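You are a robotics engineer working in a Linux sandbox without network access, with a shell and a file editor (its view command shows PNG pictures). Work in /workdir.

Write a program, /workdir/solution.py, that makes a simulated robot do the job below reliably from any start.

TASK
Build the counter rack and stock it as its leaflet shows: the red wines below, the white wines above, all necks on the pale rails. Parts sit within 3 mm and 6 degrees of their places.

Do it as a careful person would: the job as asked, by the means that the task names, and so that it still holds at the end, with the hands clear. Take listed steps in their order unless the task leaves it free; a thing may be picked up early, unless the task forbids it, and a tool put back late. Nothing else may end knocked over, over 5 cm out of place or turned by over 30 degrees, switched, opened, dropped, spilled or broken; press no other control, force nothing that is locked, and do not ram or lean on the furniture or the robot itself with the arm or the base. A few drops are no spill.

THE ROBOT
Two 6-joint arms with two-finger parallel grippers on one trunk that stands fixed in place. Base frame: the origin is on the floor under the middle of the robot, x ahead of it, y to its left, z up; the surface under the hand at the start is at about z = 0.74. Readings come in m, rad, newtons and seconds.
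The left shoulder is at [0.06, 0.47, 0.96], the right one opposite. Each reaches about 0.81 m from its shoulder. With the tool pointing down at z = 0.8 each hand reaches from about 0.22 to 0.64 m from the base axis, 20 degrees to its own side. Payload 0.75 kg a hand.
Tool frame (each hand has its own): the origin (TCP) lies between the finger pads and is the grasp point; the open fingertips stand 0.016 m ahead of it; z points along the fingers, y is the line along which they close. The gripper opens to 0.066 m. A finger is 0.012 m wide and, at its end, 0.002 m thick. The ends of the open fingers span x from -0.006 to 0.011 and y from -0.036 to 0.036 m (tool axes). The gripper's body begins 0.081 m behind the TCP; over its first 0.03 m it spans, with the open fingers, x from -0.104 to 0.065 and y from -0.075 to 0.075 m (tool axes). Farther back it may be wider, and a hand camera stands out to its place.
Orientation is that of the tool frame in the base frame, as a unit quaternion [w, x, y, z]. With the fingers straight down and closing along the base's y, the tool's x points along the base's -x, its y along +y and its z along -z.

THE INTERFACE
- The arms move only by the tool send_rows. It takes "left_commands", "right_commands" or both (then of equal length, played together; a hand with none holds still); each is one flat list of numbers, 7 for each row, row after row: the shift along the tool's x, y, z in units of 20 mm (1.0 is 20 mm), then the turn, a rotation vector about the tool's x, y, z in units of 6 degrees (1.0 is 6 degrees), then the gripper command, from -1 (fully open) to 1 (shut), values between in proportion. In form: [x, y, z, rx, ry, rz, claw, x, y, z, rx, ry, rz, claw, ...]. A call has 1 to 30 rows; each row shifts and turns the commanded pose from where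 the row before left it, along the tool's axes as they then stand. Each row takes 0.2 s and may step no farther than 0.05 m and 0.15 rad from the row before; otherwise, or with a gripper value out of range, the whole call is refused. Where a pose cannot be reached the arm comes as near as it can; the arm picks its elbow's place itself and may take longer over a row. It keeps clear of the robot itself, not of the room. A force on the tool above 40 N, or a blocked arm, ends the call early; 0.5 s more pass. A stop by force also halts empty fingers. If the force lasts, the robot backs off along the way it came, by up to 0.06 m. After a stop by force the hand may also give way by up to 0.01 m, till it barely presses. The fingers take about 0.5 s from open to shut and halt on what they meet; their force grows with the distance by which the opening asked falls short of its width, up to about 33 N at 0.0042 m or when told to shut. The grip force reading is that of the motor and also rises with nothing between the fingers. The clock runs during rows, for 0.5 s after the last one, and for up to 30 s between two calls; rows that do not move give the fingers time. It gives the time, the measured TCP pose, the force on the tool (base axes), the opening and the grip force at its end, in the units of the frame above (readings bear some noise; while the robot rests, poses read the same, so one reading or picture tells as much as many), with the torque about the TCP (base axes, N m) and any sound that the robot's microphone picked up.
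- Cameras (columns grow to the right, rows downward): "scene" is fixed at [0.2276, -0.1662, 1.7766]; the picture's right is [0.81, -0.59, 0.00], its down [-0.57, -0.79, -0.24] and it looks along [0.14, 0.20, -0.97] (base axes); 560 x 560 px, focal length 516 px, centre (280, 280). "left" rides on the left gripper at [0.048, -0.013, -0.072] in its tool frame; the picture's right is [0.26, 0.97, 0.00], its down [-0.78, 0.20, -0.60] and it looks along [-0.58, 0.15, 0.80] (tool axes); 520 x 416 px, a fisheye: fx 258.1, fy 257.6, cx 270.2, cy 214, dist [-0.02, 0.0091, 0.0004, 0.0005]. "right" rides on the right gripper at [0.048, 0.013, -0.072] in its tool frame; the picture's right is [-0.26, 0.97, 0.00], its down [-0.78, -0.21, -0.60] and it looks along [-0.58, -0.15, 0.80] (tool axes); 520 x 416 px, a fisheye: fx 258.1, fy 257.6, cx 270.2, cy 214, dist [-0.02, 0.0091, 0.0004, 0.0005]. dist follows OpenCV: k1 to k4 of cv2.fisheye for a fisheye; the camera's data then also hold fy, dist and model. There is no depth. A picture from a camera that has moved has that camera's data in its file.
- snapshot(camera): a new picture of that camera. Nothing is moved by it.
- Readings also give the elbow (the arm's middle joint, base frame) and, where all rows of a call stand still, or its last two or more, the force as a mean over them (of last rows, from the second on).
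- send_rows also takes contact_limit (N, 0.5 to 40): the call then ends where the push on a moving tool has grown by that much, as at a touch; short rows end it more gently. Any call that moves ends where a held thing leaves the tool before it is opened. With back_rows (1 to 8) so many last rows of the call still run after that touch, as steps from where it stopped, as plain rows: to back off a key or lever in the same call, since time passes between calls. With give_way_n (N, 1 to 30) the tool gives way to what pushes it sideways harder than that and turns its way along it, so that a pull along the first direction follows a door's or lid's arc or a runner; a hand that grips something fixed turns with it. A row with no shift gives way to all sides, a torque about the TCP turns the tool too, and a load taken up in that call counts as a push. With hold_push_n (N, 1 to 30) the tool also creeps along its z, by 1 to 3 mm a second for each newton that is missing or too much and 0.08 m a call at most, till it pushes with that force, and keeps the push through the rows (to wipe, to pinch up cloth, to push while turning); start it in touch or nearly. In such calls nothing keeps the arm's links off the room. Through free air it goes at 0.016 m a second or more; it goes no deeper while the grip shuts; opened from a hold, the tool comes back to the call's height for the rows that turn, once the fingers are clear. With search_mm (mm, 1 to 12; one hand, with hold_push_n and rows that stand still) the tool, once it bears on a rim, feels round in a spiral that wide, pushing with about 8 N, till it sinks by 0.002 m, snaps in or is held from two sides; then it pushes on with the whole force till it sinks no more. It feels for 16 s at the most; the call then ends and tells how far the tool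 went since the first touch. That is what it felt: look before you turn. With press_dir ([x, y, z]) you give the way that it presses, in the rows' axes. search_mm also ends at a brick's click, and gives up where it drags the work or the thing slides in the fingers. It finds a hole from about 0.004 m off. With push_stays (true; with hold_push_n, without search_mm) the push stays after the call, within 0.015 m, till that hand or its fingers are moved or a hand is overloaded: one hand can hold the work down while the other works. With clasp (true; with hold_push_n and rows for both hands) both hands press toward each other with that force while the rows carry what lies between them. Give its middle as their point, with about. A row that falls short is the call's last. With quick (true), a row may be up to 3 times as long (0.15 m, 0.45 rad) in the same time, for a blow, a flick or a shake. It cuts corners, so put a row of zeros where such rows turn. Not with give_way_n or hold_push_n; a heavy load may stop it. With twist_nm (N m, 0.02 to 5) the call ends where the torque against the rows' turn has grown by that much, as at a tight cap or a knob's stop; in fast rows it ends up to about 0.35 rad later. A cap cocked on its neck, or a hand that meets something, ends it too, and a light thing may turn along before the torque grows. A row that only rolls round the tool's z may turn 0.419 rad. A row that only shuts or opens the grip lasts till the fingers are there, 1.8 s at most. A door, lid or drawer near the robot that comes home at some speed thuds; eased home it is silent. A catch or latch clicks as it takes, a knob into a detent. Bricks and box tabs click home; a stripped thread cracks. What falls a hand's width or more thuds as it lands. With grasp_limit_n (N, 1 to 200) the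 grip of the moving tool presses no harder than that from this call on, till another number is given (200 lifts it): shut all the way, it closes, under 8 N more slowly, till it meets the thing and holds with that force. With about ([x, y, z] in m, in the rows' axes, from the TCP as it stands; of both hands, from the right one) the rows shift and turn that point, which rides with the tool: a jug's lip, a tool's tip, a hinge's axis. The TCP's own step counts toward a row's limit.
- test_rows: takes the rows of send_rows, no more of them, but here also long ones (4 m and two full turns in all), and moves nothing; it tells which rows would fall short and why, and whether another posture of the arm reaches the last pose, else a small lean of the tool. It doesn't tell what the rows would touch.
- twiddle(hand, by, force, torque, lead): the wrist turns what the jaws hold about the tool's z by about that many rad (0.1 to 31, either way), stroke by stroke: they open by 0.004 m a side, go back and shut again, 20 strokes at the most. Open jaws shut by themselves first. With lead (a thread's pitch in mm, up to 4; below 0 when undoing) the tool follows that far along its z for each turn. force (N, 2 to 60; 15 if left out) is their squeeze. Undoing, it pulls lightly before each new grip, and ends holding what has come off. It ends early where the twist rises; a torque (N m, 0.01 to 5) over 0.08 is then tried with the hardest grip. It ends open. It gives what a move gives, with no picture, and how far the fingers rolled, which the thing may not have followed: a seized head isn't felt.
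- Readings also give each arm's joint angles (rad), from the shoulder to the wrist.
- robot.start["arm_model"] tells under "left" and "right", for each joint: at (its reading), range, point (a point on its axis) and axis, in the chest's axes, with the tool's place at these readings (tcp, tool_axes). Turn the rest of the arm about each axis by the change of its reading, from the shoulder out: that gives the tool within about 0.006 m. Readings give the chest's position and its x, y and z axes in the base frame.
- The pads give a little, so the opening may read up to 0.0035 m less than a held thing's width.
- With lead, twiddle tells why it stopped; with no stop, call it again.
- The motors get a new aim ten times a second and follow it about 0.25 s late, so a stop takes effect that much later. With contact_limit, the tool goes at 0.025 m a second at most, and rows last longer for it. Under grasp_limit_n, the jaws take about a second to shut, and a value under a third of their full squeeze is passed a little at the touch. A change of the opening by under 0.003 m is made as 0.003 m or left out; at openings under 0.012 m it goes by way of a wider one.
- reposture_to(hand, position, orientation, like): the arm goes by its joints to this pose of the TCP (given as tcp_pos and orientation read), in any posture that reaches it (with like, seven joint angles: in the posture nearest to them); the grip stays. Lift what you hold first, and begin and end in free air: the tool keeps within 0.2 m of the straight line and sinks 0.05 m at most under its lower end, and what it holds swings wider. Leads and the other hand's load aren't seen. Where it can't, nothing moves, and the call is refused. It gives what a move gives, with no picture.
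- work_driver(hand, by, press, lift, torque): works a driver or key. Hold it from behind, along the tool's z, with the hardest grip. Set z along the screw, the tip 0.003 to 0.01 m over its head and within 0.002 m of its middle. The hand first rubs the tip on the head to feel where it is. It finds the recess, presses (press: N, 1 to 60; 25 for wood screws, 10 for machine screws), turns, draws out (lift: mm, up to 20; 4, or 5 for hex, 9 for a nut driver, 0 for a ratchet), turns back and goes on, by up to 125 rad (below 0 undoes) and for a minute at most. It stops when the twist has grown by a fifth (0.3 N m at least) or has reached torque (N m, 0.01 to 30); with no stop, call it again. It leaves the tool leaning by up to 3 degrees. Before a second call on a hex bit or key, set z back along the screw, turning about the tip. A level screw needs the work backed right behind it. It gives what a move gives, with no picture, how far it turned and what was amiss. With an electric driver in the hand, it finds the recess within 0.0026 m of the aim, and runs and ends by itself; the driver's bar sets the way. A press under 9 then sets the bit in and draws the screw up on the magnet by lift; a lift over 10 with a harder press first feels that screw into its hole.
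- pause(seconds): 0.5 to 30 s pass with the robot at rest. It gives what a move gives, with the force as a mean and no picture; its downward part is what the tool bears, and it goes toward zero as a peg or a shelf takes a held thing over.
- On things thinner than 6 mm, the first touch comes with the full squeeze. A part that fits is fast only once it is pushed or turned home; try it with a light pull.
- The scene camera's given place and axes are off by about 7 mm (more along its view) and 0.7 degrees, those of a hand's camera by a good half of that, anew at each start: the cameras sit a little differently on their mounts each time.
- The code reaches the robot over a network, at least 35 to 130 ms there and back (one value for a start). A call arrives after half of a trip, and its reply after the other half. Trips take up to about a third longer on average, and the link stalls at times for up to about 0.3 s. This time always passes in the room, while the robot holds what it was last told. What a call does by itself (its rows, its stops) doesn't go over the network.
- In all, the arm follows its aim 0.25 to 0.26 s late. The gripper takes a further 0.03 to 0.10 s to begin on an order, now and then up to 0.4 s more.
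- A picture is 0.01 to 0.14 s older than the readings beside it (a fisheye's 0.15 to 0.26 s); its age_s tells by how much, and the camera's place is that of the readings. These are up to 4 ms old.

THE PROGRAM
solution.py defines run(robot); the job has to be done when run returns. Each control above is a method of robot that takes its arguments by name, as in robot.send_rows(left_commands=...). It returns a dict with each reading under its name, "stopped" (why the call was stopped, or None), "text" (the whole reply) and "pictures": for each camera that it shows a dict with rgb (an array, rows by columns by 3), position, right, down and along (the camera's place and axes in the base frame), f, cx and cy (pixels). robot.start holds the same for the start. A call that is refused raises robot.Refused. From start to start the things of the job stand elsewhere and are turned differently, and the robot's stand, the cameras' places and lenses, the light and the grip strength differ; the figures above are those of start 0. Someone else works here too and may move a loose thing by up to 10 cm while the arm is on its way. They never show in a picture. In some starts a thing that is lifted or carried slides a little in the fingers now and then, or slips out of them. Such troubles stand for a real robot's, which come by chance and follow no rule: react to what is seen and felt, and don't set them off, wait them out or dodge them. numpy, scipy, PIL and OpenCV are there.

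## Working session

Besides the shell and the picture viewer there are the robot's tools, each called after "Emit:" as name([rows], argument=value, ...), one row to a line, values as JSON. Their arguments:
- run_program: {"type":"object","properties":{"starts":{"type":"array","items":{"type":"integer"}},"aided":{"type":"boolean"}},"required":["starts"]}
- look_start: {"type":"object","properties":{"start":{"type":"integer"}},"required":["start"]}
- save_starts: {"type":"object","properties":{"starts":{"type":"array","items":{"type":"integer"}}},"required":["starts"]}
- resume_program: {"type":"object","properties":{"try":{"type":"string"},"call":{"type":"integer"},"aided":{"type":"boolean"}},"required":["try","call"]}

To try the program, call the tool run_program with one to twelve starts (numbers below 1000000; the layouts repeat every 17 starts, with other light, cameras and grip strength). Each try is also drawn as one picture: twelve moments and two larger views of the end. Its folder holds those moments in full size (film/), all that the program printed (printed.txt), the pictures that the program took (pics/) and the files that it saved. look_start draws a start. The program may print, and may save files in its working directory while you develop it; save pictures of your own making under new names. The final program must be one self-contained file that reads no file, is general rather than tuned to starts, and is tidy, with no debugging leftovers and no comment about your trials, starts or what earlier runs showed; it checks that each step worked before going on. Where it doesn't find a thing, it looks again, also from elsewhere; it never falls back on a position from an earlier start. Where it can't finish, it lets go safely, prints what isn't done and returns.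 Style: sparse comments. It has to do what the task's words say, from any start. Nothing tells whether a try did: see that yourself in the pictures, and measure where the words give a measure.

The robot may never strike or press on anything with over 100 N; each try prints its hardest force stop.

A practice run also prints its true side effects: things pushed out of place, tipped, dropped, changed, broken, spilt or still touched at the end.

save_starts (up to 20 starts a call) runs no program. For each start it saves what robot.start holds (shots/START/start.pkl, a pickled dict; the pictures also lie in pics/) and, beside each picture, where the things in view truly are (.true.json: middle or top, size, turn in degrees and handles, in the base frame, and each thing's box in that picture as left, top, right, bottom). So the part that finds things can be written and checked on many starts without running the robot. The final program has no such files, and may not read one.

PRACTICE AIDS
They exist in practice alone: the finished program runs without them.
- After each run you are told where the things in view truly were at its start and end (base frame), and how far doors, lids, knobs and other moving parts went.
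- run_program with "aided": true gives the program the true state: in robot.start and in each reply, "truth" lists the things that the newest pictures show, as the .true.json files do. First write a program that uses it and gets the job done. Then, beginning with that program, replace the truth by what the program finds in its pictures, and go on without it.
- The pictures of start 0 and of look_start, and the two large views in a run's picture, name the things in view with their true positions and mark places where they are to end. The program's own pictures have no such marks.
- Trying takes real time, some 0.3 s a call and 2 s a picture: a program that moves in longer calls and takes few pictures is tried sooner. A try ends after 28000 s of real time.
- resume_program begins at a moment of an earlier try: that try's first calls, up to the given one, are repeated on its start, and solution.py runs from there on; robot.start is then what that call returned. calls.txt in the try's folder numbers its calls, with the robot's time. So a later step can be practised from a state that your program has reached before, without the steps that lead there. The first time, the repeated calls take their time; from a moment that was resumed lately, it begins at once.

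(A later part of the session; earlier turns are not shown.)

```bash
cd /workdir/dev; cat src/40_arm.py; cat harness.py
```

```text
# ---------------------------------------------------------------- the arms

UPPER_ARM, FOREARM, TOOL = np.array([0.0595, 0, 0.3]), 0.3, 0.1998
LOW = np.array([-3.05, -1.81, 0.24, -3.05, -1.83, -3.05])
HIGH = np.array([3.05, 1.22, 3.1, 3.05, 2.19, 3.05])
DOWN = np.diag([-1.0, 1.0, -1.0])
OFFSET_SPREAD = np.array([0.03, 0.015, 0.02, 0.055, 0.025, 0.085])
SHIFT_SPREAD = np.array([16, 16, 5]) * MM


class Trouble(Exception):
    """A step did not work."""


class Chain:
    """An arm's nominal kinematics. Angles are signed alike for both arms."""

    def __init__(self, shoulder):
        self.shoulder = shoulder

    def links(self, q):
        turret = rz(q[0])
        upper = turret @ ry(q[1])
        fore = upper @ ry(q[2])
        rolled = fore @ rz(q[3])
        R = rolled @ ry(q[4]) @ rz(q[5])
        elbow = self.shoulder + upper @ UPPER_ARM
        wrist = elbow + FOREARM * fore[:, 2]
        axes = np.array([EZ, turret[:, 1], turret[:, 1], fore[:, 2], rolled[:, 1], R[:, 2]])
        return frame(wrist + TOOL * R[:, 2], R), axes, np.array([self.shoulder, self.shoulder, elbow, wrist, wrist, wrist])

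    def pose(self, q):
        return self.links(q)[0]

    def jacobian(self, q):
        T, axes, points = self.links(q)
        return np.c_[np.cross(axes, T[:3, 3] - points), axes].T

    def solve(self, T):
        """Joint angles for one pose or many, elbow up; the arm points at what is out of reach."""
        w = T[..., :3, 3] - TOOL * T[..., :3, 2] - self.shoulder
        upper, crook = norm(UPPER_ARM), np.arctan2(UPPER_ARM[0], UPPER_ARM[2])
        bend = np.arccos(np.clip((norm(w) ** 2 - upper ** 2 - FOREARM ** 2) / (2 * upper * FOREARM), -1, 1))
        waist = np.arctan2(w[..., 1], w[..., 0])
        lean = (np.arctan2(norm(w[..., :2]), w[..., 2]) - crook
                - np.arctan2(FOREARM * np.sin(bend), upper + FOREARM * np.cos(bend)))
        fore = Rotation.from_euler("ZY", np.stack([waist, lean + bend + crook], -1).reshape(-1, 2)).as_matrix()
        M = fore.reshape(*waist.shape, 3, 3).swapaxes(-1, -2) @ T[..., :3, :3]
        return np.stack([waist, lean, bend + crook, np.arctan2(M[..., 1, 2], M[..., 0, 2]),
                         np.arccos(np.clip(M[..., 2, 2], -1, 1)), np.arctan2(M[..., 2, 1], -M[..., 2, 0])], -1)


def wrapped(a):
    return (a + np.pi) % (2 * np.pi) - np.pi


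class Calibration:
    """Learns from the hand's pictures where the tool truly is at given joint readings.

    Joint offsets, sag and the placing of the arm are linear terms; a smooth field over the postures
    and the play of the last moves take up the rest.
    """

    def __init__(self, chain):
        self.chain = chain
        self.offsets, self.shift = np.zeros(6), np.zeros(3)
        self.records = []
        self.rest = np.zeros(6)

    def terms(self, q, load):
        q = q + self.offsets
        T, J = self.chain.pose(q), self.chain.jacobian(q)
        sag = J[2] * [0, 0.02, 0.05, 0.05, 0.06, 0]
        return T, J, np.c_[J * OFFSET_SPREAD, np.eye(6, 3) * SHIFT_SPREAD, J * sag, J * sag * 0.6 * load,
                           spread(0.7, 0.3, T[:3, :3])]

    def kernel(self, a, b):
        """Covariance of the pose errors of two lists of (readings, travel so far, jacobian, terms)."""
        (qa, ta, Ja, Fa), (qb, tb, Jb, Fb) = ([np.array(part) for part in zip(*side)] for side in (a, b))
        near = np.exp(-0.5 * (((qa[:, None] - qb) / [0.5, 0.4, 0.6, 0.8, 0.6, 1.5]) ** 2).sum(-1))
        recent = np.exp(-np.abs(ta[:, None] - tb) / 0.25)
        Ja, Jb = (J.reshape(-1, 6) * [1, 1, 1.3, 2.2, 2, 2.2] for J in (Ja, Jb))
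        return (Fa.reshape(len(Ja), -1) @ Fb.reshape(len(Jb), -1).T
                + Ja @ Jb.T * np.kron(0.003 ** 2 * near + 0.0014 ** 2 * recent, np.ones((6, 6))))

    def add(self, q, load, travel, T, C):
        self.records.append((q, load, travel, T, 4 * C + spread(0.2, 0.06) ** 2))
        if len(self.records) > 36:
            postures = np.array([record[0] for record in self.records])
            del self.records[(norm(np.diff(postures, axis=0))[:-3] + 0.002 * np.arange(33)).argmin()]
        for again in (True, False) if len(self.records) > 4 else (True, True, False):
            self.known, misses = [], []
            for q, load, travel, T, _ in self.records:
                nominal, J, F = self.terms(q, load)
                self.known.append((q, travel, J, F))
                misses.append(twist(nominal, T) + J @ self.offsets)
            K = self.kernel(self.known, self.known)
            for i, record in enumerate(self.records):
                K[6 * i:6 * i + 6, 6 * i:6 * i + 6] += record[4]
            self.inverse = np.linalg.inv(K)
            self.weights = self.inverse @ np.concatenate(misses)
            if again:
                learnt = np.vstack([F for *_, F in self.known]).T @ self.weights
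                self.offsets, self.shift = OFFSET_SPREAD * learnt[:6], SHIFT_SPREAD * learnt[6:9]
        self.rest = self.records[-1][4] @ self.weights[-6:]

    def predict(self, q, load, travel):
        """The tool's pose and its covariance."""
        nominal, J, F = self.terms(q, load)
        here = [(q, travel, J, F)]
        C = self.kernel(here, here)
        if not self.records:
            return nominal, C
        k = self.kernel(here, self.known)
        rest = self.rest * np.exp(-abs(travel - self.records[-1][2]) / 0.4)
        return twisted(nominal, k @ self.weights - J @ self.offsets + rest), C - k @ self.inverse @ k.T


class Drive:
    """Learns how far the soft joints stay from their commands.

    The terms, six each: the unknown start of the commanded pose, a steady offset, the arm's weight,
    a load's weight, friction, and a passing rest.
    """

    def __init__(self, chain):
        self.chain = chain
        self.x = np.r_[np.zeros(12), np.array([0, 42, 5, 20, 20, 0, 0, 16, 12, 20, 20, 0]) * 1e-3, np.ones(6), np.zeros(6)]
        self.P = np.diag(np.r_[np.zeros(6), 1, 4, 5, 2, 3, 1, 0, 10, 12, 20, 20, 0, 0, 6, 8, 15, 15, 0, [200] * 6, [3] * 6] * 1e-3) ** 2
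        self.origin = None

    def restart(self, q, shift_mm, turn_deg):
        self.origin = self.chain.pose(q)[:3, 3]
        self.x[:6] = self.P[:6] = self.P[:, :6] = 0
        self.P[:6, :6] = spread(shift_mm, turn_deg) ** 2

    def terms(self, q, way, load):
        J = self.chain.jacobian(q)
        start = np.linalg.solve(J.T @ J + 1e-4 * np.eye(6), J.T @ levered(np.eye(6), self.chain.pose(q)[:3, 3] - self.origin))
        friction = np.array([2.5, 3 + 22 * abs(J[2, 1]) + max(load, 0), 7 + max(load, 0), 3.5, 4, 3.2]) * 1e-3
        return np.hstack([start] + [np.diag(d) for d in (np.ones(6), -J[2], -J[2] * load, -way * friction, np.ones(6))])

    def trail(self, q, way, load):
        """Reading less command for joints that have come this way (1 or -1), or rest in between."""
        return self.terms(q, way, load) @ self.x

    def learn(self, q, way, load, trail, sliding, travel):
        keep = np.r_[np.ones(30), [np.exp(-travel / 0.5 - 0.03)] * 6]
        self.x, self.P = keep * self.x, self.P * np.outer(keep, keep) + np.diag(1 - keep ** 2) * 0.003 ** 2
        H = self.terms(q, way, load)[sliding]
        miss = trail[sliding] - H @ self.x
        S = H @ self.P @ H.T + np.eye(len(H)) * (0.003 + 0.003 * min(travel, 1)) ** 2
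        gain = np.linalg.solve(S + np.diag(np.maximum(miss ** 2 / 9 - np.diag(S), 0)), H @ self.P).T
        self.x, self.P = self.x + gain @ miss, self.P - gain @ H @ self.P


class Arm:
    def __init__(self, robot, name):
        self.robot, self.name = robot, name
        self.side = 1 if name == "left" else -1
        self.signs = np.array([-self.side, 1, 1, -self.side, 1, -self.side])
        start = robot.start
        chest = frame(start["chest position"], np.array(start["chest axes"]).T)
        self.chain = Chain(apply(chest, start["arm_model"][name]["point"][1]))
        self.calibration = Calibration(self.chain)
        self.q, self.travel = None, 0.0
        self.read(start)
        self.drive = Drive(self.chain)
        self.drive.restart(self.q, 3, 0.5)
        self.aim, self.way = self.q - self.drive.trail(self.q, 0, 0), np.zeros(6)
        self.opening = self.width
        self.held = self.hold = self.grasp = None
        w, x, y, z = start[name + "_orientation"]
        tool = frame(start[name + "_tcp_pos"], Rotation.from_quat([x, y, z, w]).as_matrix())
        self.mount = inv(tool) @ View(start["pictures"][name]).T

    def read(self, reply):
        q = np.delete(reply[self.name + "_joint angles"], 2) * self.signs
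        if self.q is not None:
            self.travel += norm(q - self.q)
        self.q, self.width = q, reply[self.name + "_grip_width"]

    @property
    def load(self):
        return float(self.held is not None and self.held.kind in BOTTLES)

    @property
    def emptied(self):
        return self.held is not None and self.width < 0.4 * self.grasp

    def pose_at(self, q):
        return self.calibration.predict(q, self.load, self.travel + norm(q - self.q))[0]

    @property
    def T(self):
        return self.pose_at(self.q)

    def rough_pose(self, q):
        return shifted(self.chain.pose(q + self.calibration.offsets), self.calibration.shift)

    def rough_joints(self, T):
        return wrapped(self.chain.solve(frame(-self.calibration.shift) @ T) - self.calibration.offsets)

    def joints_for(self, T):
        q = self.rough_joints(T)
        for _ in range(3):
            J = self.chain.jacobian(q + self.calibration.offsets)
            q = q + np.linalg.solve(J.T @ J + 1e-5 * np.eye(6), J.T @ twist(self.pose_at(q), T))
        return q

    def strain(self, T, load):
        """How awkward the poses are for the arm; infinite if out of reach.

        With a load on a nearly straight arm, the joints' friction alone reads as an overload.
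        """
        q = self.rough_joints(T)
        room = np.stack([(HIGH[1] - 0.02 - q[..., 1]) / 0.06, (q[..., 2] - 0.55 - 0.35 * load) / 0.14, (2.6 - q[..., 2]) / 0.15,
                         (q[..., 4] - 0.2) / 0.15, (2.1 - q[..., 4]) / 0.1, (2.0 - np.abs(q[..., 3])) / 0.3,
                         (2.9 - np.abs(q[..., 5])) / 0.1, (1.7 - np.abs(q[..., 0])) / 0.1], -1)
        cost = 2 * np.exp(-np.maximum(room, 0)).sum(-1) + 0.1 * q[..., 3] ** 2 + 0.03 * q[..., 5] ** 2
        return np.where(room.min(-1) > 0, cost, np.inf)

    def within_reach(self, T):
        """The pose, drawn toward the shoulder as far as need be."""
        inward = unit((self.chain.shoulder - T[:3, 3] + TOOL * T[:3, 2]) * (1, 1, 0))
        options = np.array([shifted(T, d * inward) for d in np.arange(0, 0.3, 0.01)])
        return options[(self.strain(options, self.load) + 0.15 * np.arange(30)).argmin()]

    def limbs(self, q):
        """Clouds of points whose hulls hold the turret, the upper arm, the forearm and the hand."""
        T, _, joints = self.chain.links(q + self.calibration.offsets)
        ball = 55 * MM * unit(grid(*[[-1.0, 0, 1]] * 3))
        ends = (joints[0] - 0.12 * EZ, joints[0], joints[2], joints[3])
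        clouds = [np.vstack([a + ball, b + ball]) for a, b in zip(ends, ends[1:])] + [apply(T, hand_points(self.width))]
        return [P + self.calibration.shift for P in clouds]

    def order(self, control, **arguments):
        try:
            reply = control(**arguments)
        except self.robot.Refused as refusal:
            raise Trouble("a move of the %s arm was refused: %s" % (self.name, refusal))
        self.read(reply)
        if reply["stopped"]:
            self.aim = self.q.copy()
            self.drive.restart(self.q, 6, 1.2)
            raise Trouble("the %s arm was stopped: %s" % (self.name, reply["stopped"].split(": ")[-1].split(";")[0]))

    def reposture(self, q):
        """Goes by the joints; rows can't be relied on to bend a straight elbow."""
        T = self.chain.pose(q)
        self.order(self.robot.reposture_to, hand=self.name, position=T[:3, 3].tolist(),
                   orientation=np.roll(Rotation.from_matrix(T[:3, :3]).as_quat(), 1).tolist(),
                   like=np.insert(q * self.signs, 2, 0).tolist())
        self.aim = q
        self.drive.restart(q, 3, 0.5)

    def send(self, aims):
        """Plays commanded joint angles, one row for each."""
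        rows = []
        T = self.chain.pose(self.aim)
        claw = float(np.clip(1 - 2 * self.opening / FULL_WIDTH, -1, 1))
        for aim in aims:
            goal = self.chain.pose(aim)
            d = twist(T, goal)
            count = int(max(norm(d[:3]) / 0.048, norm(d[3:]) / 0.145)) + 1
            for _ in range(count):
                R = T[:3, :3]
                rows += [*(R.T @ d[:3] / count / 0.02), *(R.T @ d[3:] / count / (6 * DEG)), claw]
                T = twisted(T, d / count)
        for i in range(0, len(rows), 210):
            self.order(self.robot.send_rows, **{self.name + "_commands": [float(v) for v in rows[i:i + 210]]})
        self.aim = np.array(aims[-1])
        if self.emptied:
            raise Trouble("the %s part has slipped out" % self.held.kind)

    def follow(self, path, rest=1, free=True, push=0.0):
        """Takes the joints along the path of readings, leading each by its friction. push counts in bottle weights."""
        middle, forward = (self.drive.trail(self.q, way, self.load) for way in (0, 1))
        way = np.clip((self.q - self.aim - middle) / (forward - middle), -1, 1)
        anchor, before, aims = self.q.copy(), self.q.copy(), []
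        for q in path:
            going = np.abs(q - anchor) > 0.0012
            way = np.where(going, np.sign(q - anchor), 0.7 * way)
            anchor[going] = q[going]
            aims.append(np.clip(q - self.drive.trail(q, way, self.load - push), LOW, HIGH))
        self.way = way
        self.send(aims + aims[-1:] * rest)
        if free:
            sliding = (np.abs(way) == 1) | (np.abs(self.q - path[-1]) > 0.004)
            way = np.where(np.abs(way) == 1, way, np.sign(self.q - before))
            self.drive.learn(self.q, way, self.load, self.q - self.aim, sliding, norm(self.q - before))

    def slowness(self, elbow):
        return 1 + 4 * bool(self.held) * np.clip((0.9 + 0.3 * self.load - elbow) / 0.2, 0, 1)

    def glide(self, T, step=8 * MM, **options):
        """A straight, slow move of the tool."""
        start, goal = self.T, self.joints_for(T)
        d = twist(start, T)
        step = min(step, 8 * MM / self.slowness(self.q[2]))
        count = int(max(norm(d[:3]) / step, norm(d[3:]) / (6 * step))) + 1
        shares = np.arange(1, count + 1) / count
        ends = wrapped(self.q - self.rough_joints(start)), wrapped(goal - self.rough_joints(T))
        path = [self.rough_joints(between(start, T, s)) + (1 - s) * ends[0] + s * ends[1] for s in shares]
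        if np.abs(np.diff([self.q] + path, axis=0)).max() > 0.6:
            raise Trouble("no straight way for the %s arm" % self.name)
        self.follow(path, **options)

    def sweep(self, stations):
        """A move in joint space through the stations, eased at both ends and slow where it carries at a stretch."""
        path = np.vstack([np.linspace(a, b, 12) for a, b in zip([self.q] + stations, stations)])
        places = np.array([self.chain.pose(q)[:3, 3] for q in path])
        lengths = np.maximum(norm(np.diff(places, axis=0)) / 0.035, np.abs(np.diff(path, axis=0)).max(1) / 0.1) + 1e-6
        marks = np.r_[0, np.cumsum(lengths * self.slowness(path[1:, 2]))]
        count = int(marks[-1]) + 3
        pace = np.minimum(np.minimum(np.arange(1, count + 1), np.arange(count, 0, -1)), 2.5)
        self.follow(np.array([np.interp(np.cumsum(pace) / pace.sum() * marks[-1], marks, column) for column in path.T]).T, rest=2)

    def nudge(self, T, points, tolerance, **options):
        """A short move that takes the tool's points to where the pose T has them.

        A joint stays still where it would add more scatter than it mends; turning back scatters most.
        """
        now = self.T
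        J = self.chain.jacobian(self.q + self.calibration.offsets)
        A = np.vstack([(J[:3] + np.cross(J[3:].T, P - now[:3, 3]).T) / tolerance[:, None]
                       for P in apply(now, points)] + [J[3:] / (1.3 * DEG)])
        b = np.r_[((apply(T, points) - apply(now, points)) / tolerance).ravel(), twist(now, T)[3:] / (1.3 * DEG)]
        choices = []
        for used in itertools.product((0, 1), repeat=6):
            B = A * used
            dq = np.linalg.solve(B.T @ B + 100 * np.eye(6), B.T @ b)
            scatter = B * (0.0019 - 0.0007 * np.sign(dq) * self.way)
            choices.append((((B @ dq - b) ** 2).sum() + (scatter ** 2).sum(), dq))
        self.follow([self.q + min(choices, key=lambda choice: choice[0])[1]], **options)

    def settle(self, T, tolerance, tries):
        """Nudges the pads to where the pose has them."""
        for _ in range(tries):
            if norm((apply(T, PAD) - apply(self.T, PAD)) / tolerance) > 1:
                self.nudge(T, [PAD], tolerance)

    def grip(self, opening):
        self.opening = opening
        self.send([self.aim] * 3)



# ======== DEV HARNESS ========
import pickle as _pickle, time as _time, traceback as _tb
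_LOG, _OUT = [], []
_state = {"truth": None, "t": 0.0}
def _say(*a):
    _OUT.append("%6.1f " % _state["t"] + " ".join(str(x) for x in a))
def _f(v, k=1000, n=1):
    return "[" + " ".join("%.*f" % (n, x * k) for x in np.ravel(v)) + "]"
class _Robot:
    def __init__(self, robot):
        self._r, self.start, self.Refused = robot, robot.start, robot.Refused
        self.calls = 0
    def __getattr__(self, name):
        f = getattr(self._r, name)
        def call(**kw):
            if _state["t"] > 3500: raise RuntimeError("too long")
            r = f(**kw); self.calls += 1
            _state["t"] = r.get("t", _state["t"]); _state["reply"] = r; _state["calls"] = self.calls
            if name == "snapshot":
                _state["truth"] = r.get("truth"); _state["pic"] = r["pictures"][kw["camera"]]
            if r.get("stopped"): _say("STOPPED", r["stopped"])
            for line in str(r.get("text", "")).splitlines():
                if "sound" in line.lower() or "heard" in line.lower(): _say("TEXT", line)
            return r
        return call
def _wrap(cls, name, after=None, before=None):
    f = getattr(cls, name)
    def g(self, *a, **k):
        pre = before(self, *a, **k) if before else None
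        r = f(self, *a, **k)
        if after: after(self, r, pre, *a, **k)
        return r
    setattr(cls, name, g)
def _snap_after(self, view, pre, camera):
    view.pic, view.truth, view.call = _state["pic"], _state["truth"], _state["calls"]
def _reg_before(self, arm, view, q, travel, *a, **k):
    return arm.calibration.predict(q, arm.load, travel)[0], {t: t.T for t in self.things(arm.held)}, arm.hold, _time.process_time()
def _reg_after(self, marks, pre, arm, view, q, travel, focus=None, doubt=None):
    tool = view.T @ inv(arm.mount)
    things = self.things(arm.held) + [arm.held] * bool(arm.held)
    _LOG.append(dict(pic=view.pic, T=view.T, truth=view.truth, things=[(t.kind, t.T) for t in things], tool=tool, width=arm.width, q=q, arm=arm.name, held=bool(arm.held), predicted=pre[0], before=[(t.kind, T) for t, T in pre[1].items()], hold0=pre[2], mount=arm.mount, marks=marks and [marks[t] for t in things], focus=things.index(focus) if focus in things else None))
    if marks is None:
        return _say("look", len(_LOG) - 1, "FAILED")
    d = twist(pre[0], tool)
    s = "look %d c%d %s %.1fs d%s%s board %.2f base %.2f/%d" % (len(_LOG) - 1, view.call, arm.name[0], _time.process_time() - pre[3], _f(d[:3]), _f(d[3:], 1 / DEG), marks[self.board][0], *marks[self.base])
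    if focus is not None and focus is not arm.held:
        s += " focus %.2f/%d moved%s" % (*marks[focus], _f(focus.p - pre[1][focus][:3, 3]))
    if arm.held:
        d = twist(pre[2], arm.hold)
        s += " held %.2f/%d slid%s%s" % (*marks[arm.held], _f(d[:3]), _f(d[3:], 1 / DEG))
    who = arm.held or focus
    tr = view.truth["things"] if isinstance(view.truth, dict) else view.truth
    if who is not None and tr:
        c = lambda t: np.array(t["centre"])
        b = [t for t in tr if "base" in t["name"]]
        if b: _state["off"] = c(b[0]) - 0.02 * EZ - self.base.p
        if "off" in _state:
            near = min(tr, key=lambda t: norm(c(t) - who.p - _state["off"]))
            s += " err%s tilt %s" % (_f(who.p + _state["off"] - c(near)), near["tilt"])
    _say(s)
def _follow_after(self, r, pre, path, **k):
    reply = _state["reply"]
    _LOG2.append(dict(arm=self.name, aim=self.aim.copy(), q=self.q.copy(), goal=path[-1], before=pre[0], slack=pre[1], load=self.load, held=self.held and self.held.kind, force=reply[self.name + "_force"], free=k.get("free", True), n=len(path)))
    d = twist(self.chain.pose(path[-1]), self.chain.pose(self.q))
    _say("   follow", len(path), "miss", _f(d[:3]), _f(self.q - path[-1], n=0), "F", _f(reply[self.name + "_force"], 1, 0), "w %.1f" % (self.width * 1000))
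_LOG2 = []
_wrap(Cell, "snapshot", _snap_after)
_wrap(Cell, "register", _reg_after, _reg_before)
_wrap(Arm, "follow", _follow_after, lambda self, *a, **k: (self.q.copy(), None))
_wrap(Arm, "grip", lambda self, r, pre, o, **k: _say("grip %.1f -> %.1f" % (o * 1000, self.width * 1000)))
_wrap(Arm, "settle", lambda self, r, pre, T, *a, **k: _say("  settled", _f(apply(self.T, PAD) - apply(T, PAD))))
_wrap(Descent, "look", lambda self, r, pre, *a: _say("  OFF", _f(self.off), "miss %.1f" % self.miss, "turn %.1f" % (off_place(self.part, self.end)[1] / DEG), "aside", _f(self.aside[:2])))
_wrap(Descent, "step", None, lambda self, h, p=0: _say("  STEP %.1f push %.1f" % (h * 1000, p)))
_wrap(Descent, "line_up", None, lambda self, h: _say("  LINE UP"))
_wrap(Descent, "sink", lambda self, r, pre, g: _say("  RESTED lean", _f(self.lean[:2])) or _say("  SUNK %.1f" % (self.height * 1000)), lambda self, h: _say("  SINK"))
_wrap(Search, "relocate", lambda self, r, pre, t: _say("RELOCATED", _f(t.p - pre)), lambda self, t: t.p.copy())
_wrap(Search, "in_rack", lambda self, r, pre, t: r > 0.25 and _say("in rack", t.kind, "%.2f" % r))
_wrap(Cell, "survey", lambda self, r, pre: _say("SURVEY", len(self.parts), " ".join(t.kind[:2] + _f(t.p, n=0) for t in self.parts)))
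_wrap(Job, "take", None, lambda self, m, giver=None: _say("TAKE", m.part.kind, m.arm.name, "cost %.1f" % m.cost, _f(m.part.p, 1, 3), "->", _f(m.end[:3, 3], 1, 3), "grip", _f(m.grip[:3, 3], n=0), "tool z", _f((m.part.T @ m.approach)[:3, 2], 1, 2), "x", _f((m.part.T @ m.approach)[:3, 0], 1, 2), "giver" * bool(giver)))
_wrap(Job, "put", None, lambda self, m, slot=None: _say("PUT", "slot" if slot else "aside", "cost %.1f" % m.cost, _f(m.end[:3, 3], 1, 3), "tool z", _f((m.end @ m.grip)[:3, 2], 1, 2)))
def _judge_before(self, part, *a):
    near = min([s for s in SLOTS if s.kind == part.kind], key=lambda s: norm(self.cell.place(s)[:3, 3] - part.p))
    return off_place(part, self.cell.place(near))
_wrap(Job, "judge", lambda self, r, pre, part, *a: norm(pre[0]) < 0.03 and _say("JUDGE", part.kind, _f(pre[0]), "%.1f deg" % (pre[1] / DEG), "seated" if part.seat else "NOT SEATED"), _judge_before)
_wrap(Job, "free_hands", None, lambda self: _say("FREE HANDS"))
_init = Trouble.__init__
def _trouble(self, *a):
    _say("TROUBLE", *a); _init(self, *a)
Trouble.__init__ = _trouble
_run = run
def run(robot):
    t0 = _time.time()
    try:
        _run(_Robot(robot))
    except Exception:
        _say(_tb.format_exc()); print(_tb.format_exc()[-300:])
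    print("sim %.0f s, real %.0f s, looks %d, troubles %d" % (_state["t"], _time.time() - t0, len(_LOG), sum("TROUBLE" in l for l in _OUT)))
    open("trace.txt", "w").write("\n".join(_OUT) + "\n")
    [_pickle.dump(_LOG[i:i + 50], open("log%02d.pkl" % (i // 50), "wb")) for i in range(0, len(_LOG), 50)]; _pickle.dump(_LOG2, open("moves.pkl", "wb"))
```

```bash
cd /workdir/dev; cat t67.py; cat t45.py; cat t65.py; ls /workdir /workdir/runs | head -80; nproc
```

```text
from t20 import *
import collections
G=collections.defaultdict(list);st=pickle.load(open('/workdir/shots/0/start.pkl','rb'))
for run in sys.argv[1:]:
    L=load(run);c=Cell(Rb(st));arms={a.name:a for a in c.arms};on=False
    home={a:a.chain.solve(frame(a.chain.shoulder + rz(0.8*a.side) @ (0.27, 0, 0.08), rz(0.8*a.side) @ DOWN)) for a in c.arms}
    for i,e in enumerate(L):
        a=arms[e['arm']];c.other(a).q=home[c.other(a)]
        tr=e['truth']['things'] if isinstance(e['truth'],dict) else e['truth'];b=[t for t in tr if 'base' in t['name']]
        if b: tb=np.array(b[0]['centre'])-0.02*EZ
        a.travel+=1.3*norm(e['q']-a.q);a.q=e['q'];a.mount=e['mount'];a.width=e['width']
        k,T0=e['things'][-1];B=e['things'][1][1]
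        near=e['held'] and min(norm(local(B,T0[:3,3])-sl.pose[:3,3]) for sl in SLOTS if sl.kind==k)<0.05
        if not near:
            on=False;a.held=None
            a.calibration.add(a.q,float(e['held'] and k in BOTTLES),a.travel,e['tool'],spread(0.2,0.07)**2);continue
        if not on:
            on=True;tt=[Thing(*r) for r in e['before']];c.board,c.base,c.leaflet=tt[:3];c.parts=tt[3:];j=Job(Rb(st));j.cell=c
            for p in c.parts: j.judge(p,4*MM)
            a.held=Thing(k,np.eye(4));a.hold=e['hold0'];c.parts.append(a.held)
        m=c.register(a,View(e['pic']),a.q,a.travel,a.held,spread((0.6,0.2,0.6),(0.4,1.5,0.4),a.T[:3,:3]))
        old=T0[:3,3]-B[:3,3];t=min((np.array(t['centre'])-tb for t in tr),key=lambda t:norm(t-old))
        if norm(t-old)<0.01: G[k].append(np.r_[(old-t)*1e3,(a.held.p-c.base.p-t)*1e3])
        if norm(t-old)<0.01 and max(norm(old-t),norm(a.held.p-c.base.p-t))>2.9e-3: print(run,i,k,G[k][-1].round(1),np.round([m[c.board],m[c.base],m[a.held]],2).ravel())
for k,v in G.items():
    v=np.array(v);print(k,len(v),'rms',np.sqrt((v**2).mean(0)).round(2),'mean',v.mean(0).round(2),'max',np.abs(v).max(0).round(1))
import sys,glob,re
# at each release of a pinned part or bottle: last OFF line and true tilt
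for f in sorted(sum((glob.glob(f'/workdir/runs/{p}*/trace.txt') for p in sys.argv[1:]),[])):
    print(f.split('/')[-2]);out=[];on=False
    for l in open(f):
        if 'TAKE' in l: kind=l.split()[2]+' '+l.split()[3][0]
        if 'PUT' in l: on=True;s='';ups=0;tilt='?'
        if not on: continue
        if ' tilt ' in l: tilt=l.split()[-1];tilt=min(int(tilt),180-int(tilt))
        if 'OFF' in l: off=re.search(r'OFF (.*) miss (\S+) turn (\S+)',l).groups()
        if 'LINE UP' in l: s+=' |'
        if 'SINK' in l: s+=' m'+off[1]
        if 'SUNK' in l: s+=' >'+l.split()[-1]
        if ' grip ' in l and 'TAKE' not in l or 'TROUBLE' in l:
            print('  ',kind,s,'end',off[0],'turn',off[2],'true',tilt,'TROUBLE'*('TROUBLE' in l));on=False
from t20 import *
run,a0,a1=sys.argv[1],int(sys.argv[2]),int(sys.argv[3]);every=int(sys.argv[4])
L=load(run);st=pickle.load(open('/workdir/shots/0/start.pkl','rb'));c=Cell(Rb(st));arms={a.name:a for a in c.arms}
for a in c.arms: a.q=a.chain.solve(frame(a.chain.shoulder + rz(0.8*a.side) @ (0.27, 0, 0.08), rz(0.8*a.side) @ DOWN))
a=arms[L[a0]['arm']]
for i,e in enumerate(L[:a1]):
    if e['arm']!=a.name: continue
    a.travel+=1.3*norm(e['q']-a.q);a.q=e['q'];a.mount=e['mount'];a.width=e['width']
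    if i<a0:
        a.calibration.add(a.q,float(e['held'] and e['things'][-1][0] in BOTTLES),a.travel,e['tool'],spread(0.2,0.07)**2);continue
    if i==a0:
        tt=[Thing(*r) for r in e['before']];c.board,c.base,c.leaflet=tt[:3];c.parts=tt[3:];j=Job(Rb(st));j.cell=c
        for p in c.parts: j.judge(p,4*MM)
        if e['held']: a.held=Thing(e['things'][-1][0],np.eye(4));a.hold=e['hold0'];c.parts.append(a.held);tt.append(a.held)
        focus=tt[e['focus']];B0=c.base.p.copy();F0=focus.p.copy()
    v=View(e['pic']);T=a.T
    m=c.register(a,v,a.q,a.travel,focus,spread((0.9,0.2,0.9),(0.4,1.5,0.4),a.T[:3,:3]) if e['held'] else rest_spread(focus,c.board,3.5))
    tr=e['truth']['things'] if isinstance(e['truth'],dict) else e['truth'];b=[t for t in tr if 'base' in t['name']];f=[t for t in tr if focus.kind in t['name']]
    err=(focus.p-c.base.p-(np.array(f[0]['centre'])-b[0]['centre']+0.02*EZ))*1e3 if b and f else np.zeros(3)
    if (i-a0)%every==0: print(i,m and np.round([m[c.board],m[c.base],m[focus]],2).ravel(),'cam',(twist(T,v.T@inv(a.mount))[:3]*1e3).round(1),'base',((c.base.p-B0)*1e3).round(1),'err',err.round(1))
/workdir:
dev
pics
runs
shots
solution.py
start0
v

/workdir/runs:
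002_start0
003_start0
004_start0
004_start12
005_start1
005_start5
006_start0
006_start8
007_start17
007_start18
007_start19
007_start20
007_start21
007_start22
007_start23
007_start24
007_start25
008_start26
008_start27
008_start28
008_start29
008_start30
008_start31
008_start32
008_start33
011_start0
012_start34
012_start36
012_start44
012_start46
013_start36
014_start36
015_start35
015_start37
015_start39
015_start40
015_start41
015_start42
016_start35
017_start35
018_start35
019_start0
020_start0
021_start0
022_start0
023_start35
023_start41
023_start45
023_start47
023_start50
023_start54
024_start34
024_start36
024_start45
024_start47
025_start22
025_start36
025_start37
025_start45
025_start47
026_start0
026_start1
026_start2
026_start22
026_start36
026_start37
026_start45
026_start47
027_start55
2
```

```bash
cd /workdir/dev; cat src/30_vision.py
```

```text
# ---------------------------------------------------------------- pictures

class View:
    """A picture with its camera; T is the camera's frame (x right, y down, z along)."""

    def __init__(self, picture):
        self.rgb = np.asarray(picture["rgb"])
        u, _, v = np.linalg.svd(np.array([picture["right"], picture["down"], picture["along"]], float).T)
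        self.T = frame(picture["position"], u @ v)
        self.f = np.array([picture["f"], picture.get("fy", picture["f"])], float)
        self.c = np.array([picture["cx"], picture["cy"]], float)
        self.k = np.array(picture["dist"], float) if picture.get("model") == "fisheye" else None
        self.smooth = cv2.GaussianBlur(self.rgb.astype(np.float32), (0, 0), 0.7)
        self.usable = np.zeros(self.rgb.shape[:2], np.uint8)
        self.usable[3:-3, 3:-3] = 1
        if self.k is not None:
            v, u = np.indices(self.usable.shape)
            self.usable[(np.hypot(u - self.c[0], v - self.c[1]) > 1.03 * self.f[0]) | (v > 0.9 * len(v))] = 0
        self.open = self.usable.copy()
        self.ridges, self.maps = None, {}

    @property
    def eye(self):
        return self.T[:3, 3]

    def bend(self, t):
        k, t2 = self.k, t * t
        return 1 + t2 * (k[0] + t2 * (k[1] + t2 * (k[2] + t2 * k[3])))

    def project(self, P):
        Q = local(self.T, P)
        if self.k is None:
            return Q[..., :2] / np.maximum(Q[..., 2:], 1e-4) * self.f + self.c
        r = np.hypot(Q[..., 0], Q[..., 1]) + 1e-12
        t = np.arctan2(r, Q[..., 2])
        return Q[..., :2] * (t * self.bend(t) / r)[..., None] * self.f + self.c

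    def at(self, image, uv):
        """Nearest pixels of the image; its border stands for all that lies outside."""
        u = np.clip(np.rint(uv[..., 0]), 0, image.shape[1] - 1).astype(np.intp)
        v = np.clip(np.rint(uv[..., 1]), 0, image.shape[0] - 1).astype(np.intp)
        return image[v, u]

    def cover(self, mask, P, margin):
        """Clears the mask where the convex hull of the points shows."""
        P = P[local(self.T, P)[:, 2] > 5 * MM]
        if len(P) > 2:
            hull = cv2.convexHull(np.clip(np.rint(self.project(P)), -3000, 3000).astype(np.int32))
            cv2.fillConvexPoly(mask, hull, 0)
            cv2.polylines(mask, [hull], True, 0, 2 * margin + 1)

    def visible(self, P, blockers):
        seen = self.at(self.usable, self.project(P)) > 0
        for thing in blockers:
            if seen.any():
                seen[seen] = ~thing.hides(P[seen], self.eye)
        return seen

    def slope(self, P):
        """Pixels per metre: the picture's two axes by the room's three."""
        uv = self.project(P)
        return uv, np.stack([self.project(P + 1e-5 * e) - uv for e in np.eye(3)], -1) / 1e-5

    def strength(self, uv, normal, sign, reach):
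        """Edge strength on short lines across the expected edges."""
        offsets = np.arange(-reach - 2, reach + 3)
        grid = (uv[:, None] + offsets[:, None] * normal[:, None]).astype(np.float32)
        line = cv2.remap(self.smooth, grid[..., 0], grid[..., 1], cv2.INTER_LINEAR, borderMode=cv2.BORDER_REPLICATE)
        change = (line[:, 2:] - line[:, :-2]) / 2
        size = norm(change) * (change.sum(-1) * sign[:, None] <= 0)
        return size, (line[:, 2:] + line[:, :-2]).mean(-1) / 2


class Outline:
    """The edges of a thing as the view should show them."""

    def __init__(self, view, thing, seen):
        rows = thing.edges(view.eye)[seen]
        self.P = rows[:, :3]
        self.uv, self.slope = view.slope(self.P)
        along = np.einsum("nij,nj->ni", self.slope, rows[:, 3:6])
        self.weight = np.minimum(norm(along) / 3, 1)
        self.normal = unit(np.c_[along[:, 1], -along[:, 0]])
        self.pull = np.einsum("ni,nij->nj", self.normal, self.slope)
        self.sign = np.sign((self.pull * rows[:, 6:]).sum(1))
        self.across = np.abs(unit(rows[:, 3:6]) @ thing.axis) < 0.93

    def jacobian(self, pivot):
        return np.c_[self.pull, np.cross(self.P - pivot, self.pull)]

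    def peaks(self, view, reach):
        """Offsets of the edges found across each sample, and how clear each is."""
        size, level = view.strength(self.uv, self.normal, self.sign, reach)
        left, mid, right = size[:, :-2], size[:, 1:-1], size[:, 2:]
        offset = np.arange(-reach, reach + 1) + 0.5 * (left - right) / np.minimum(left - 2 * mid + right, -1e-6)
        contrast = mid / (0.035 * level[:, 1:-1] + 3.5)
        clear = np.where((mid >= left) & (mid > right), contrast ** 2 / (1 + contrast ** 2), 0) ** 2
        return np.where(clear > 0, offset, 0), clear


def fit(views, fixed, loose=(), held=(), blockers=(), camera=None, pivot=None, reaches=(6, 3, 2)):
    """Moves the first view's camera and the loose and held things till their edges match the pictures.

    camera is the spread of that camera's pose about the pivot; loose and held are pairs of thing and
    spread, and held things ride with the camera. Gives each thing's share of matched edges with the
    number of its edges in sight, and the covariance of each moved pose.
    """
    pairs = list(loose) + list(held)
    things = list(fixed) + [thing for thing, _ in pairs]
    riding = [thing for thing, _ in held]
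    spreads = [np.zeros((6, 6)) if camera is None else camera] + [S for _, S in pairs]
    pivot = views[0].eye if pivot is None else pivot
    first = [views[0].T] + [thing.T for thing, _ in pairs]
    x = np.zeros(6 * len(spreads))
    seen = {}
    for reach in reaches:
        blocks = []
        for view in views:
            if reach > 2 or view not in seen:
                points = [thing.edges(view.eye)[:, :3] for thing in things]
                P, ends = np.vstack(points), np.cumsum([len(some) for some in points])
                visible = view.visible(P, things + list(blockers))
                # Edges that pass close behind a held thing would be taken for its own outline.
                behind = np.flatnonzero(visible[:ends[-1 - len(riding)]])
                for thing in riding[1:]:
                    visible[behind] &= ~thing.hides(P[behind], view.eye, 1.5 * MM)
                seen[view] = np.split(visible, ends[:-1])
            for i, thing in enumerate(things):
                if seen[view][i].any():
                    outline = Outline(view, thing, seen[view][i])
                    J = np.zeros((len(outline.P), len(x)))
                    if view is views[0] and thing not in riding:
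                        J[:, :6] = -outline.jacobian(pivot) @ spreads[0]
                    k = i - len(fixed) + 1
                    if k > 0:
                        J[:, 6 * k:6 * k + 6] = outline.jacobian(thing.p) @ spreads[k]
                    blocks.append((J, *outline.peaks(view, reach), outline.weight, outline.across, np.full(len(J), i)))
        if not blocks:
            return {thing: (0.0, 0.0) for thing in things}, [S @ S.T for S in spreads]
        J, offset, clear, weight, across, owner = (np.concatenate(part) for part in zip(*blocks))
        step = np.zeros(len(x))
        for width in np.geomspace(max(0.6 * reach, 0.7), max(0.22 * reach, 0.55), 6):
            odds = clear * np.exp(-0.5 * ((offset - (J @ step)[:, None]) / width) ** 2)
            total = odds.sum(1)
            aim = (odds * offset).sum(1) / (total + 1e-12)
            W = weight * total / (total + 0.12) * np.minimum(clear.max(1) + 0.1, 1) / max(1.2, width) ** 2
            H = (J * W[:, None]).T @ J + np.eye(len(x))
            step = np.linalg.solve(H, (J * W[:, None]).T @ aim - x)
        x += step
        moves = [S @ x[6 * k:6 * k + 6] for k, S in enumerate(spreads)]
        views[0].T = twisted(first[0], moves[0], pivot)
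        for (thing, _), T, move in zip(pairs, first[1:], moves[1:]):
            thing.T = twisted(T, move)
            if thing in riding:
                thing.T = twisted(thing.T, moves[0], pivot)
    match = (clear * np.exp(-0.5 * (offset - (J @ step)[:, None]) ** 2)).max(1) * weight
    counts = np.bincount(owner, weight, len(things))
    shares = np.minimum(np.bincount(owner, match, len(things)) / (counts + 1),
                        (np.bincount(owner, match * across, len(things)) + 3) / (np.bincount(owner, weight * across, len(things)) + 3) + 0.1)
    C = np.linalg.inv(H)
    return (dict(zip(things, zip(shares, counts))),
            [S @ C[6 * k:6 * k + 6, 6 * k:6 * k + 6] @ S.T for k, S in enumerate(spreads)])


def edge_maps(view, blur):
    """For each of eight directions: how near a clear edge across that direction is, from 0 to 255."""
    if view.ridges is None:
        gx, gy = (cv2.Sobel(view.smooth, cv2.CV_32F, *d, scale=1 / 8) for d in ((1, 0), (0, 1)))
        xx, yy, xy = (gx * gx).sum(-1), (gy * gy).sum(-1), (gx * gy).sum(-1)
        contrast = (xx + yy) / (0.035 * view.smooth.mean(-1) + 3.5) ** 2
        way = 0.5 * np.arctan2(2 * xy, xx - yy)
        size = np.sqrt(xx + yy)
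        v, u = np.indices(size.shape, np.float32)
        crest = np.ones(size.shape, bool)
        for s in (1, -1):
            crest &= size >= cv2.remap(size, u + s * np.cos(way), v + s * np.sin(way), cv2.INTER_LINEAR)
        clear = crest * (contrast / (1 + contrast)) ** 2 * view.usable
        view.ridges = [(clear * np.maximum(np.cos(2 * (way - k * np.pi / 8)), 0) ** 3).astype(np.float32) for k in range(8)]
    if blur not in view.maps:
        view.maps[blur] = np.stack([cv2.convertScaleAbs(cv2.GaussianBlur(r, (0, 0), blur), alpha=255 * 2.5 * blur) for r in view.ridges])
    return view.maps[blur]


def evidence(view, uv, normal, blur):
    maps = edge_maps(view, blur)
    way = np.rint(np.arctan2(normal[..., 1], normal[..., 0]) * 8 / np.pi).astype(np.intp) % 8
    u = np.clip(np.rint(uv[..., 0]), 0, maps.shape[2] - 1).astype(np.intp)
    v = np.clip(np.rint(uv[..., 1]), 0, maps.shape[1] - 1).astype(np.intp)
    return maps[way, v, u] / np.float32(255)


def template_scores(views, shape, rows, poses, blur):
    """Mean edge evidence for an outline in each of many poses. A round shape turns its x to the eye."""
    scores = []
    rows = rows.astype(np.float32)
    for some in np.array_split(poses, len(poses) * len(rows) // 100000 + 1):
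        T, found, expected = some.astype(np.float32), 0, 4
        for view in views:
            if isinstance(shape, Turned):
                T[:, :3, 1] = unit(np.cross(T[:, :3, 2], view.eye - T[:, :3, 3]))
                T[:, :3, 0] = np.cross(T[:, :3, 1], T[:, :3, 2])
            uv = view.project(apply(T, rows[:, :3]))
            along = view.project(apply(T, rows[:, :3] + rows[:, 3:6])) - uv
            weight = np.minimum(norm(along) / 3, 1) * view.at(view.open, uv)
            found = found + (weight * evidence(view, uv, along[..., ::-1] * (1, -1), blur)).sum(1)
            expected = expected + weight.sum(1)
        scores.append(found / expected)
    return np.concatenate(scores)


def hunt(views, things, blockers, S, pivot, seed=0, samples=260):
    """The shift and turn of the things together, within the spread S, that best meets the pictures' edges."""
    outlines = [Outline(view, thing, view.visible(thing.edges(view.eye)[:, :3], list(things) + list(blockers)))
                for view in views for thing in things]
    P, uv, slope, normal, weight, sign = (np.concatenate([getattr(o, name) for o in outlines])
                                          for name in ("P", "uv", "slope", "normal", "weight", "sign"))
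    if weight.sum() < 5:
        return np.zeros(6)
    rng = np.random.default_rng(seed)
    odds = weight * (1 + 2 * np.abs(sign))
    some = rng.choice(len(P), samples, p=odds / odds.sum())
    source = np.repeat(np.arange(len(outlines)) // len(things), [len(o.P) for o in outlines])[some]
    J = (np.concatenate([slope, np.cross((P - pivot)[:, None], slope)], 2)[some] @ S).astype(np.float32)
    mean, width = np.zeros(6), np.eye(6)
    for count, keep in ((2500, 50), (1000, 35), (700, 30), (500, 25), (300, 20)):
        x = mean + rng.normal(size=(count, 6)) @ width.T
        scatter = np.sqrt(((J @ width) ** 2).sum((1, 2)).mean() / 2)
        blur = min((1.2, 2.0, 3.2, 5.0), key=lambda b: abs(b - 0.45 * scatter))
        places = uv[some] + (x.astype(np.float32) @ J.reshape(-1, 6).T).reshape(count, -1, 2)
        score = sum(evidence(views[i], places[:, source == i], normal[some][source == i], blur).sum(1) for i in set(source))
        best = x[np.argsort(0.002 * (x * x).sum(1) - score / samples)[:keep]]
        share = np.linspace(1, 0.1, keep) ** 2
        mean = np.average(best, 0, share)
        width = root(np.cov(best.T, aweights=share) + 0.05 * width @ width.T)
    return S @ best[:5].mean(0)


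def felt_tone(red, green, blue):
    return 3 * np.clip(green - red - np.percentile(cv2.blur(green - red, (7, 7)), 97) + 0.1, -0.03, 0.07)


def paper_tone(red, green, blue):
    return blue


def find_sheet(views, tone, half, poses, filled=0.0):
    """The pose in which a rectangle is most clearly higher in tone than what surrounds it."""
    rim = rectangle(half, 0, 50 * MM)
    inward = 10 * MM * unit(np.cross(rim[:, 3:6], EZ))
    face = grid(np.linspace(-0.8, 0.8, 5), np.linspace(-0.92, 0.92, 13), [0]) * half
    score = np.zeros(len(poses))
    for view in views:
        image = np.where(view.usable, cv2.GaussianBlur(tone(*np.log(view.smooth + 10).transpose(2, 0, 1)), (0, 0), 3), np.nan)
        for some in np.array_split(np.arange(len(poses)), len(poses) // 1000 + 1):
            inside, outside, middle = (view.at(image, view.project(apply(poses[some], P)))
                                       for P in (rim[:, :3] + inward, rim[:, :3] - inward, face))
            score[some] += np.nansum(np.clip(inside - outside, -0.2, 0.3), 1) + filled * np.nansum(middle, 1)
    return poses[score.argmax()]


def find_mount(views, nominal, width):
    """The hand camera's true place on the tool, from the outline of the dark fingers."""
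    fingers = Thing("fingers", np.eye(4), FingerOutline(width))
    shifts = grid(*[np.arange(-n, n + 1) * 1.2 * MM for n in (11, 8, 13)])
    score = 0
    for view in views:
        view.T = nominal
        outline = Outline(view, fingers, slice(0, None, 2))
        grey = np.log(cv2.GaussianBlur(view.smooth.mean(-1), (0, 0), 1.5) + 15)
        uv, inward = view.project(outline.P - shifts[:, None]), 3.5 * outline.normal * outline.sign[:, None]
        score = score + np.clip(view.at(grey, uv - inward) - view.at(grey, uv + inward), -0.3, 0.6).mean(1)
    for view in views:
        view.T = shifted(nominal, shifts[score.argmax()])
    coarse = views[0].T
    fit(views, [], loose=[(fingers, spread(3, 0.25))], reaches=(4, 3, 2))
    return inv(fingers.T) @ coarse
```

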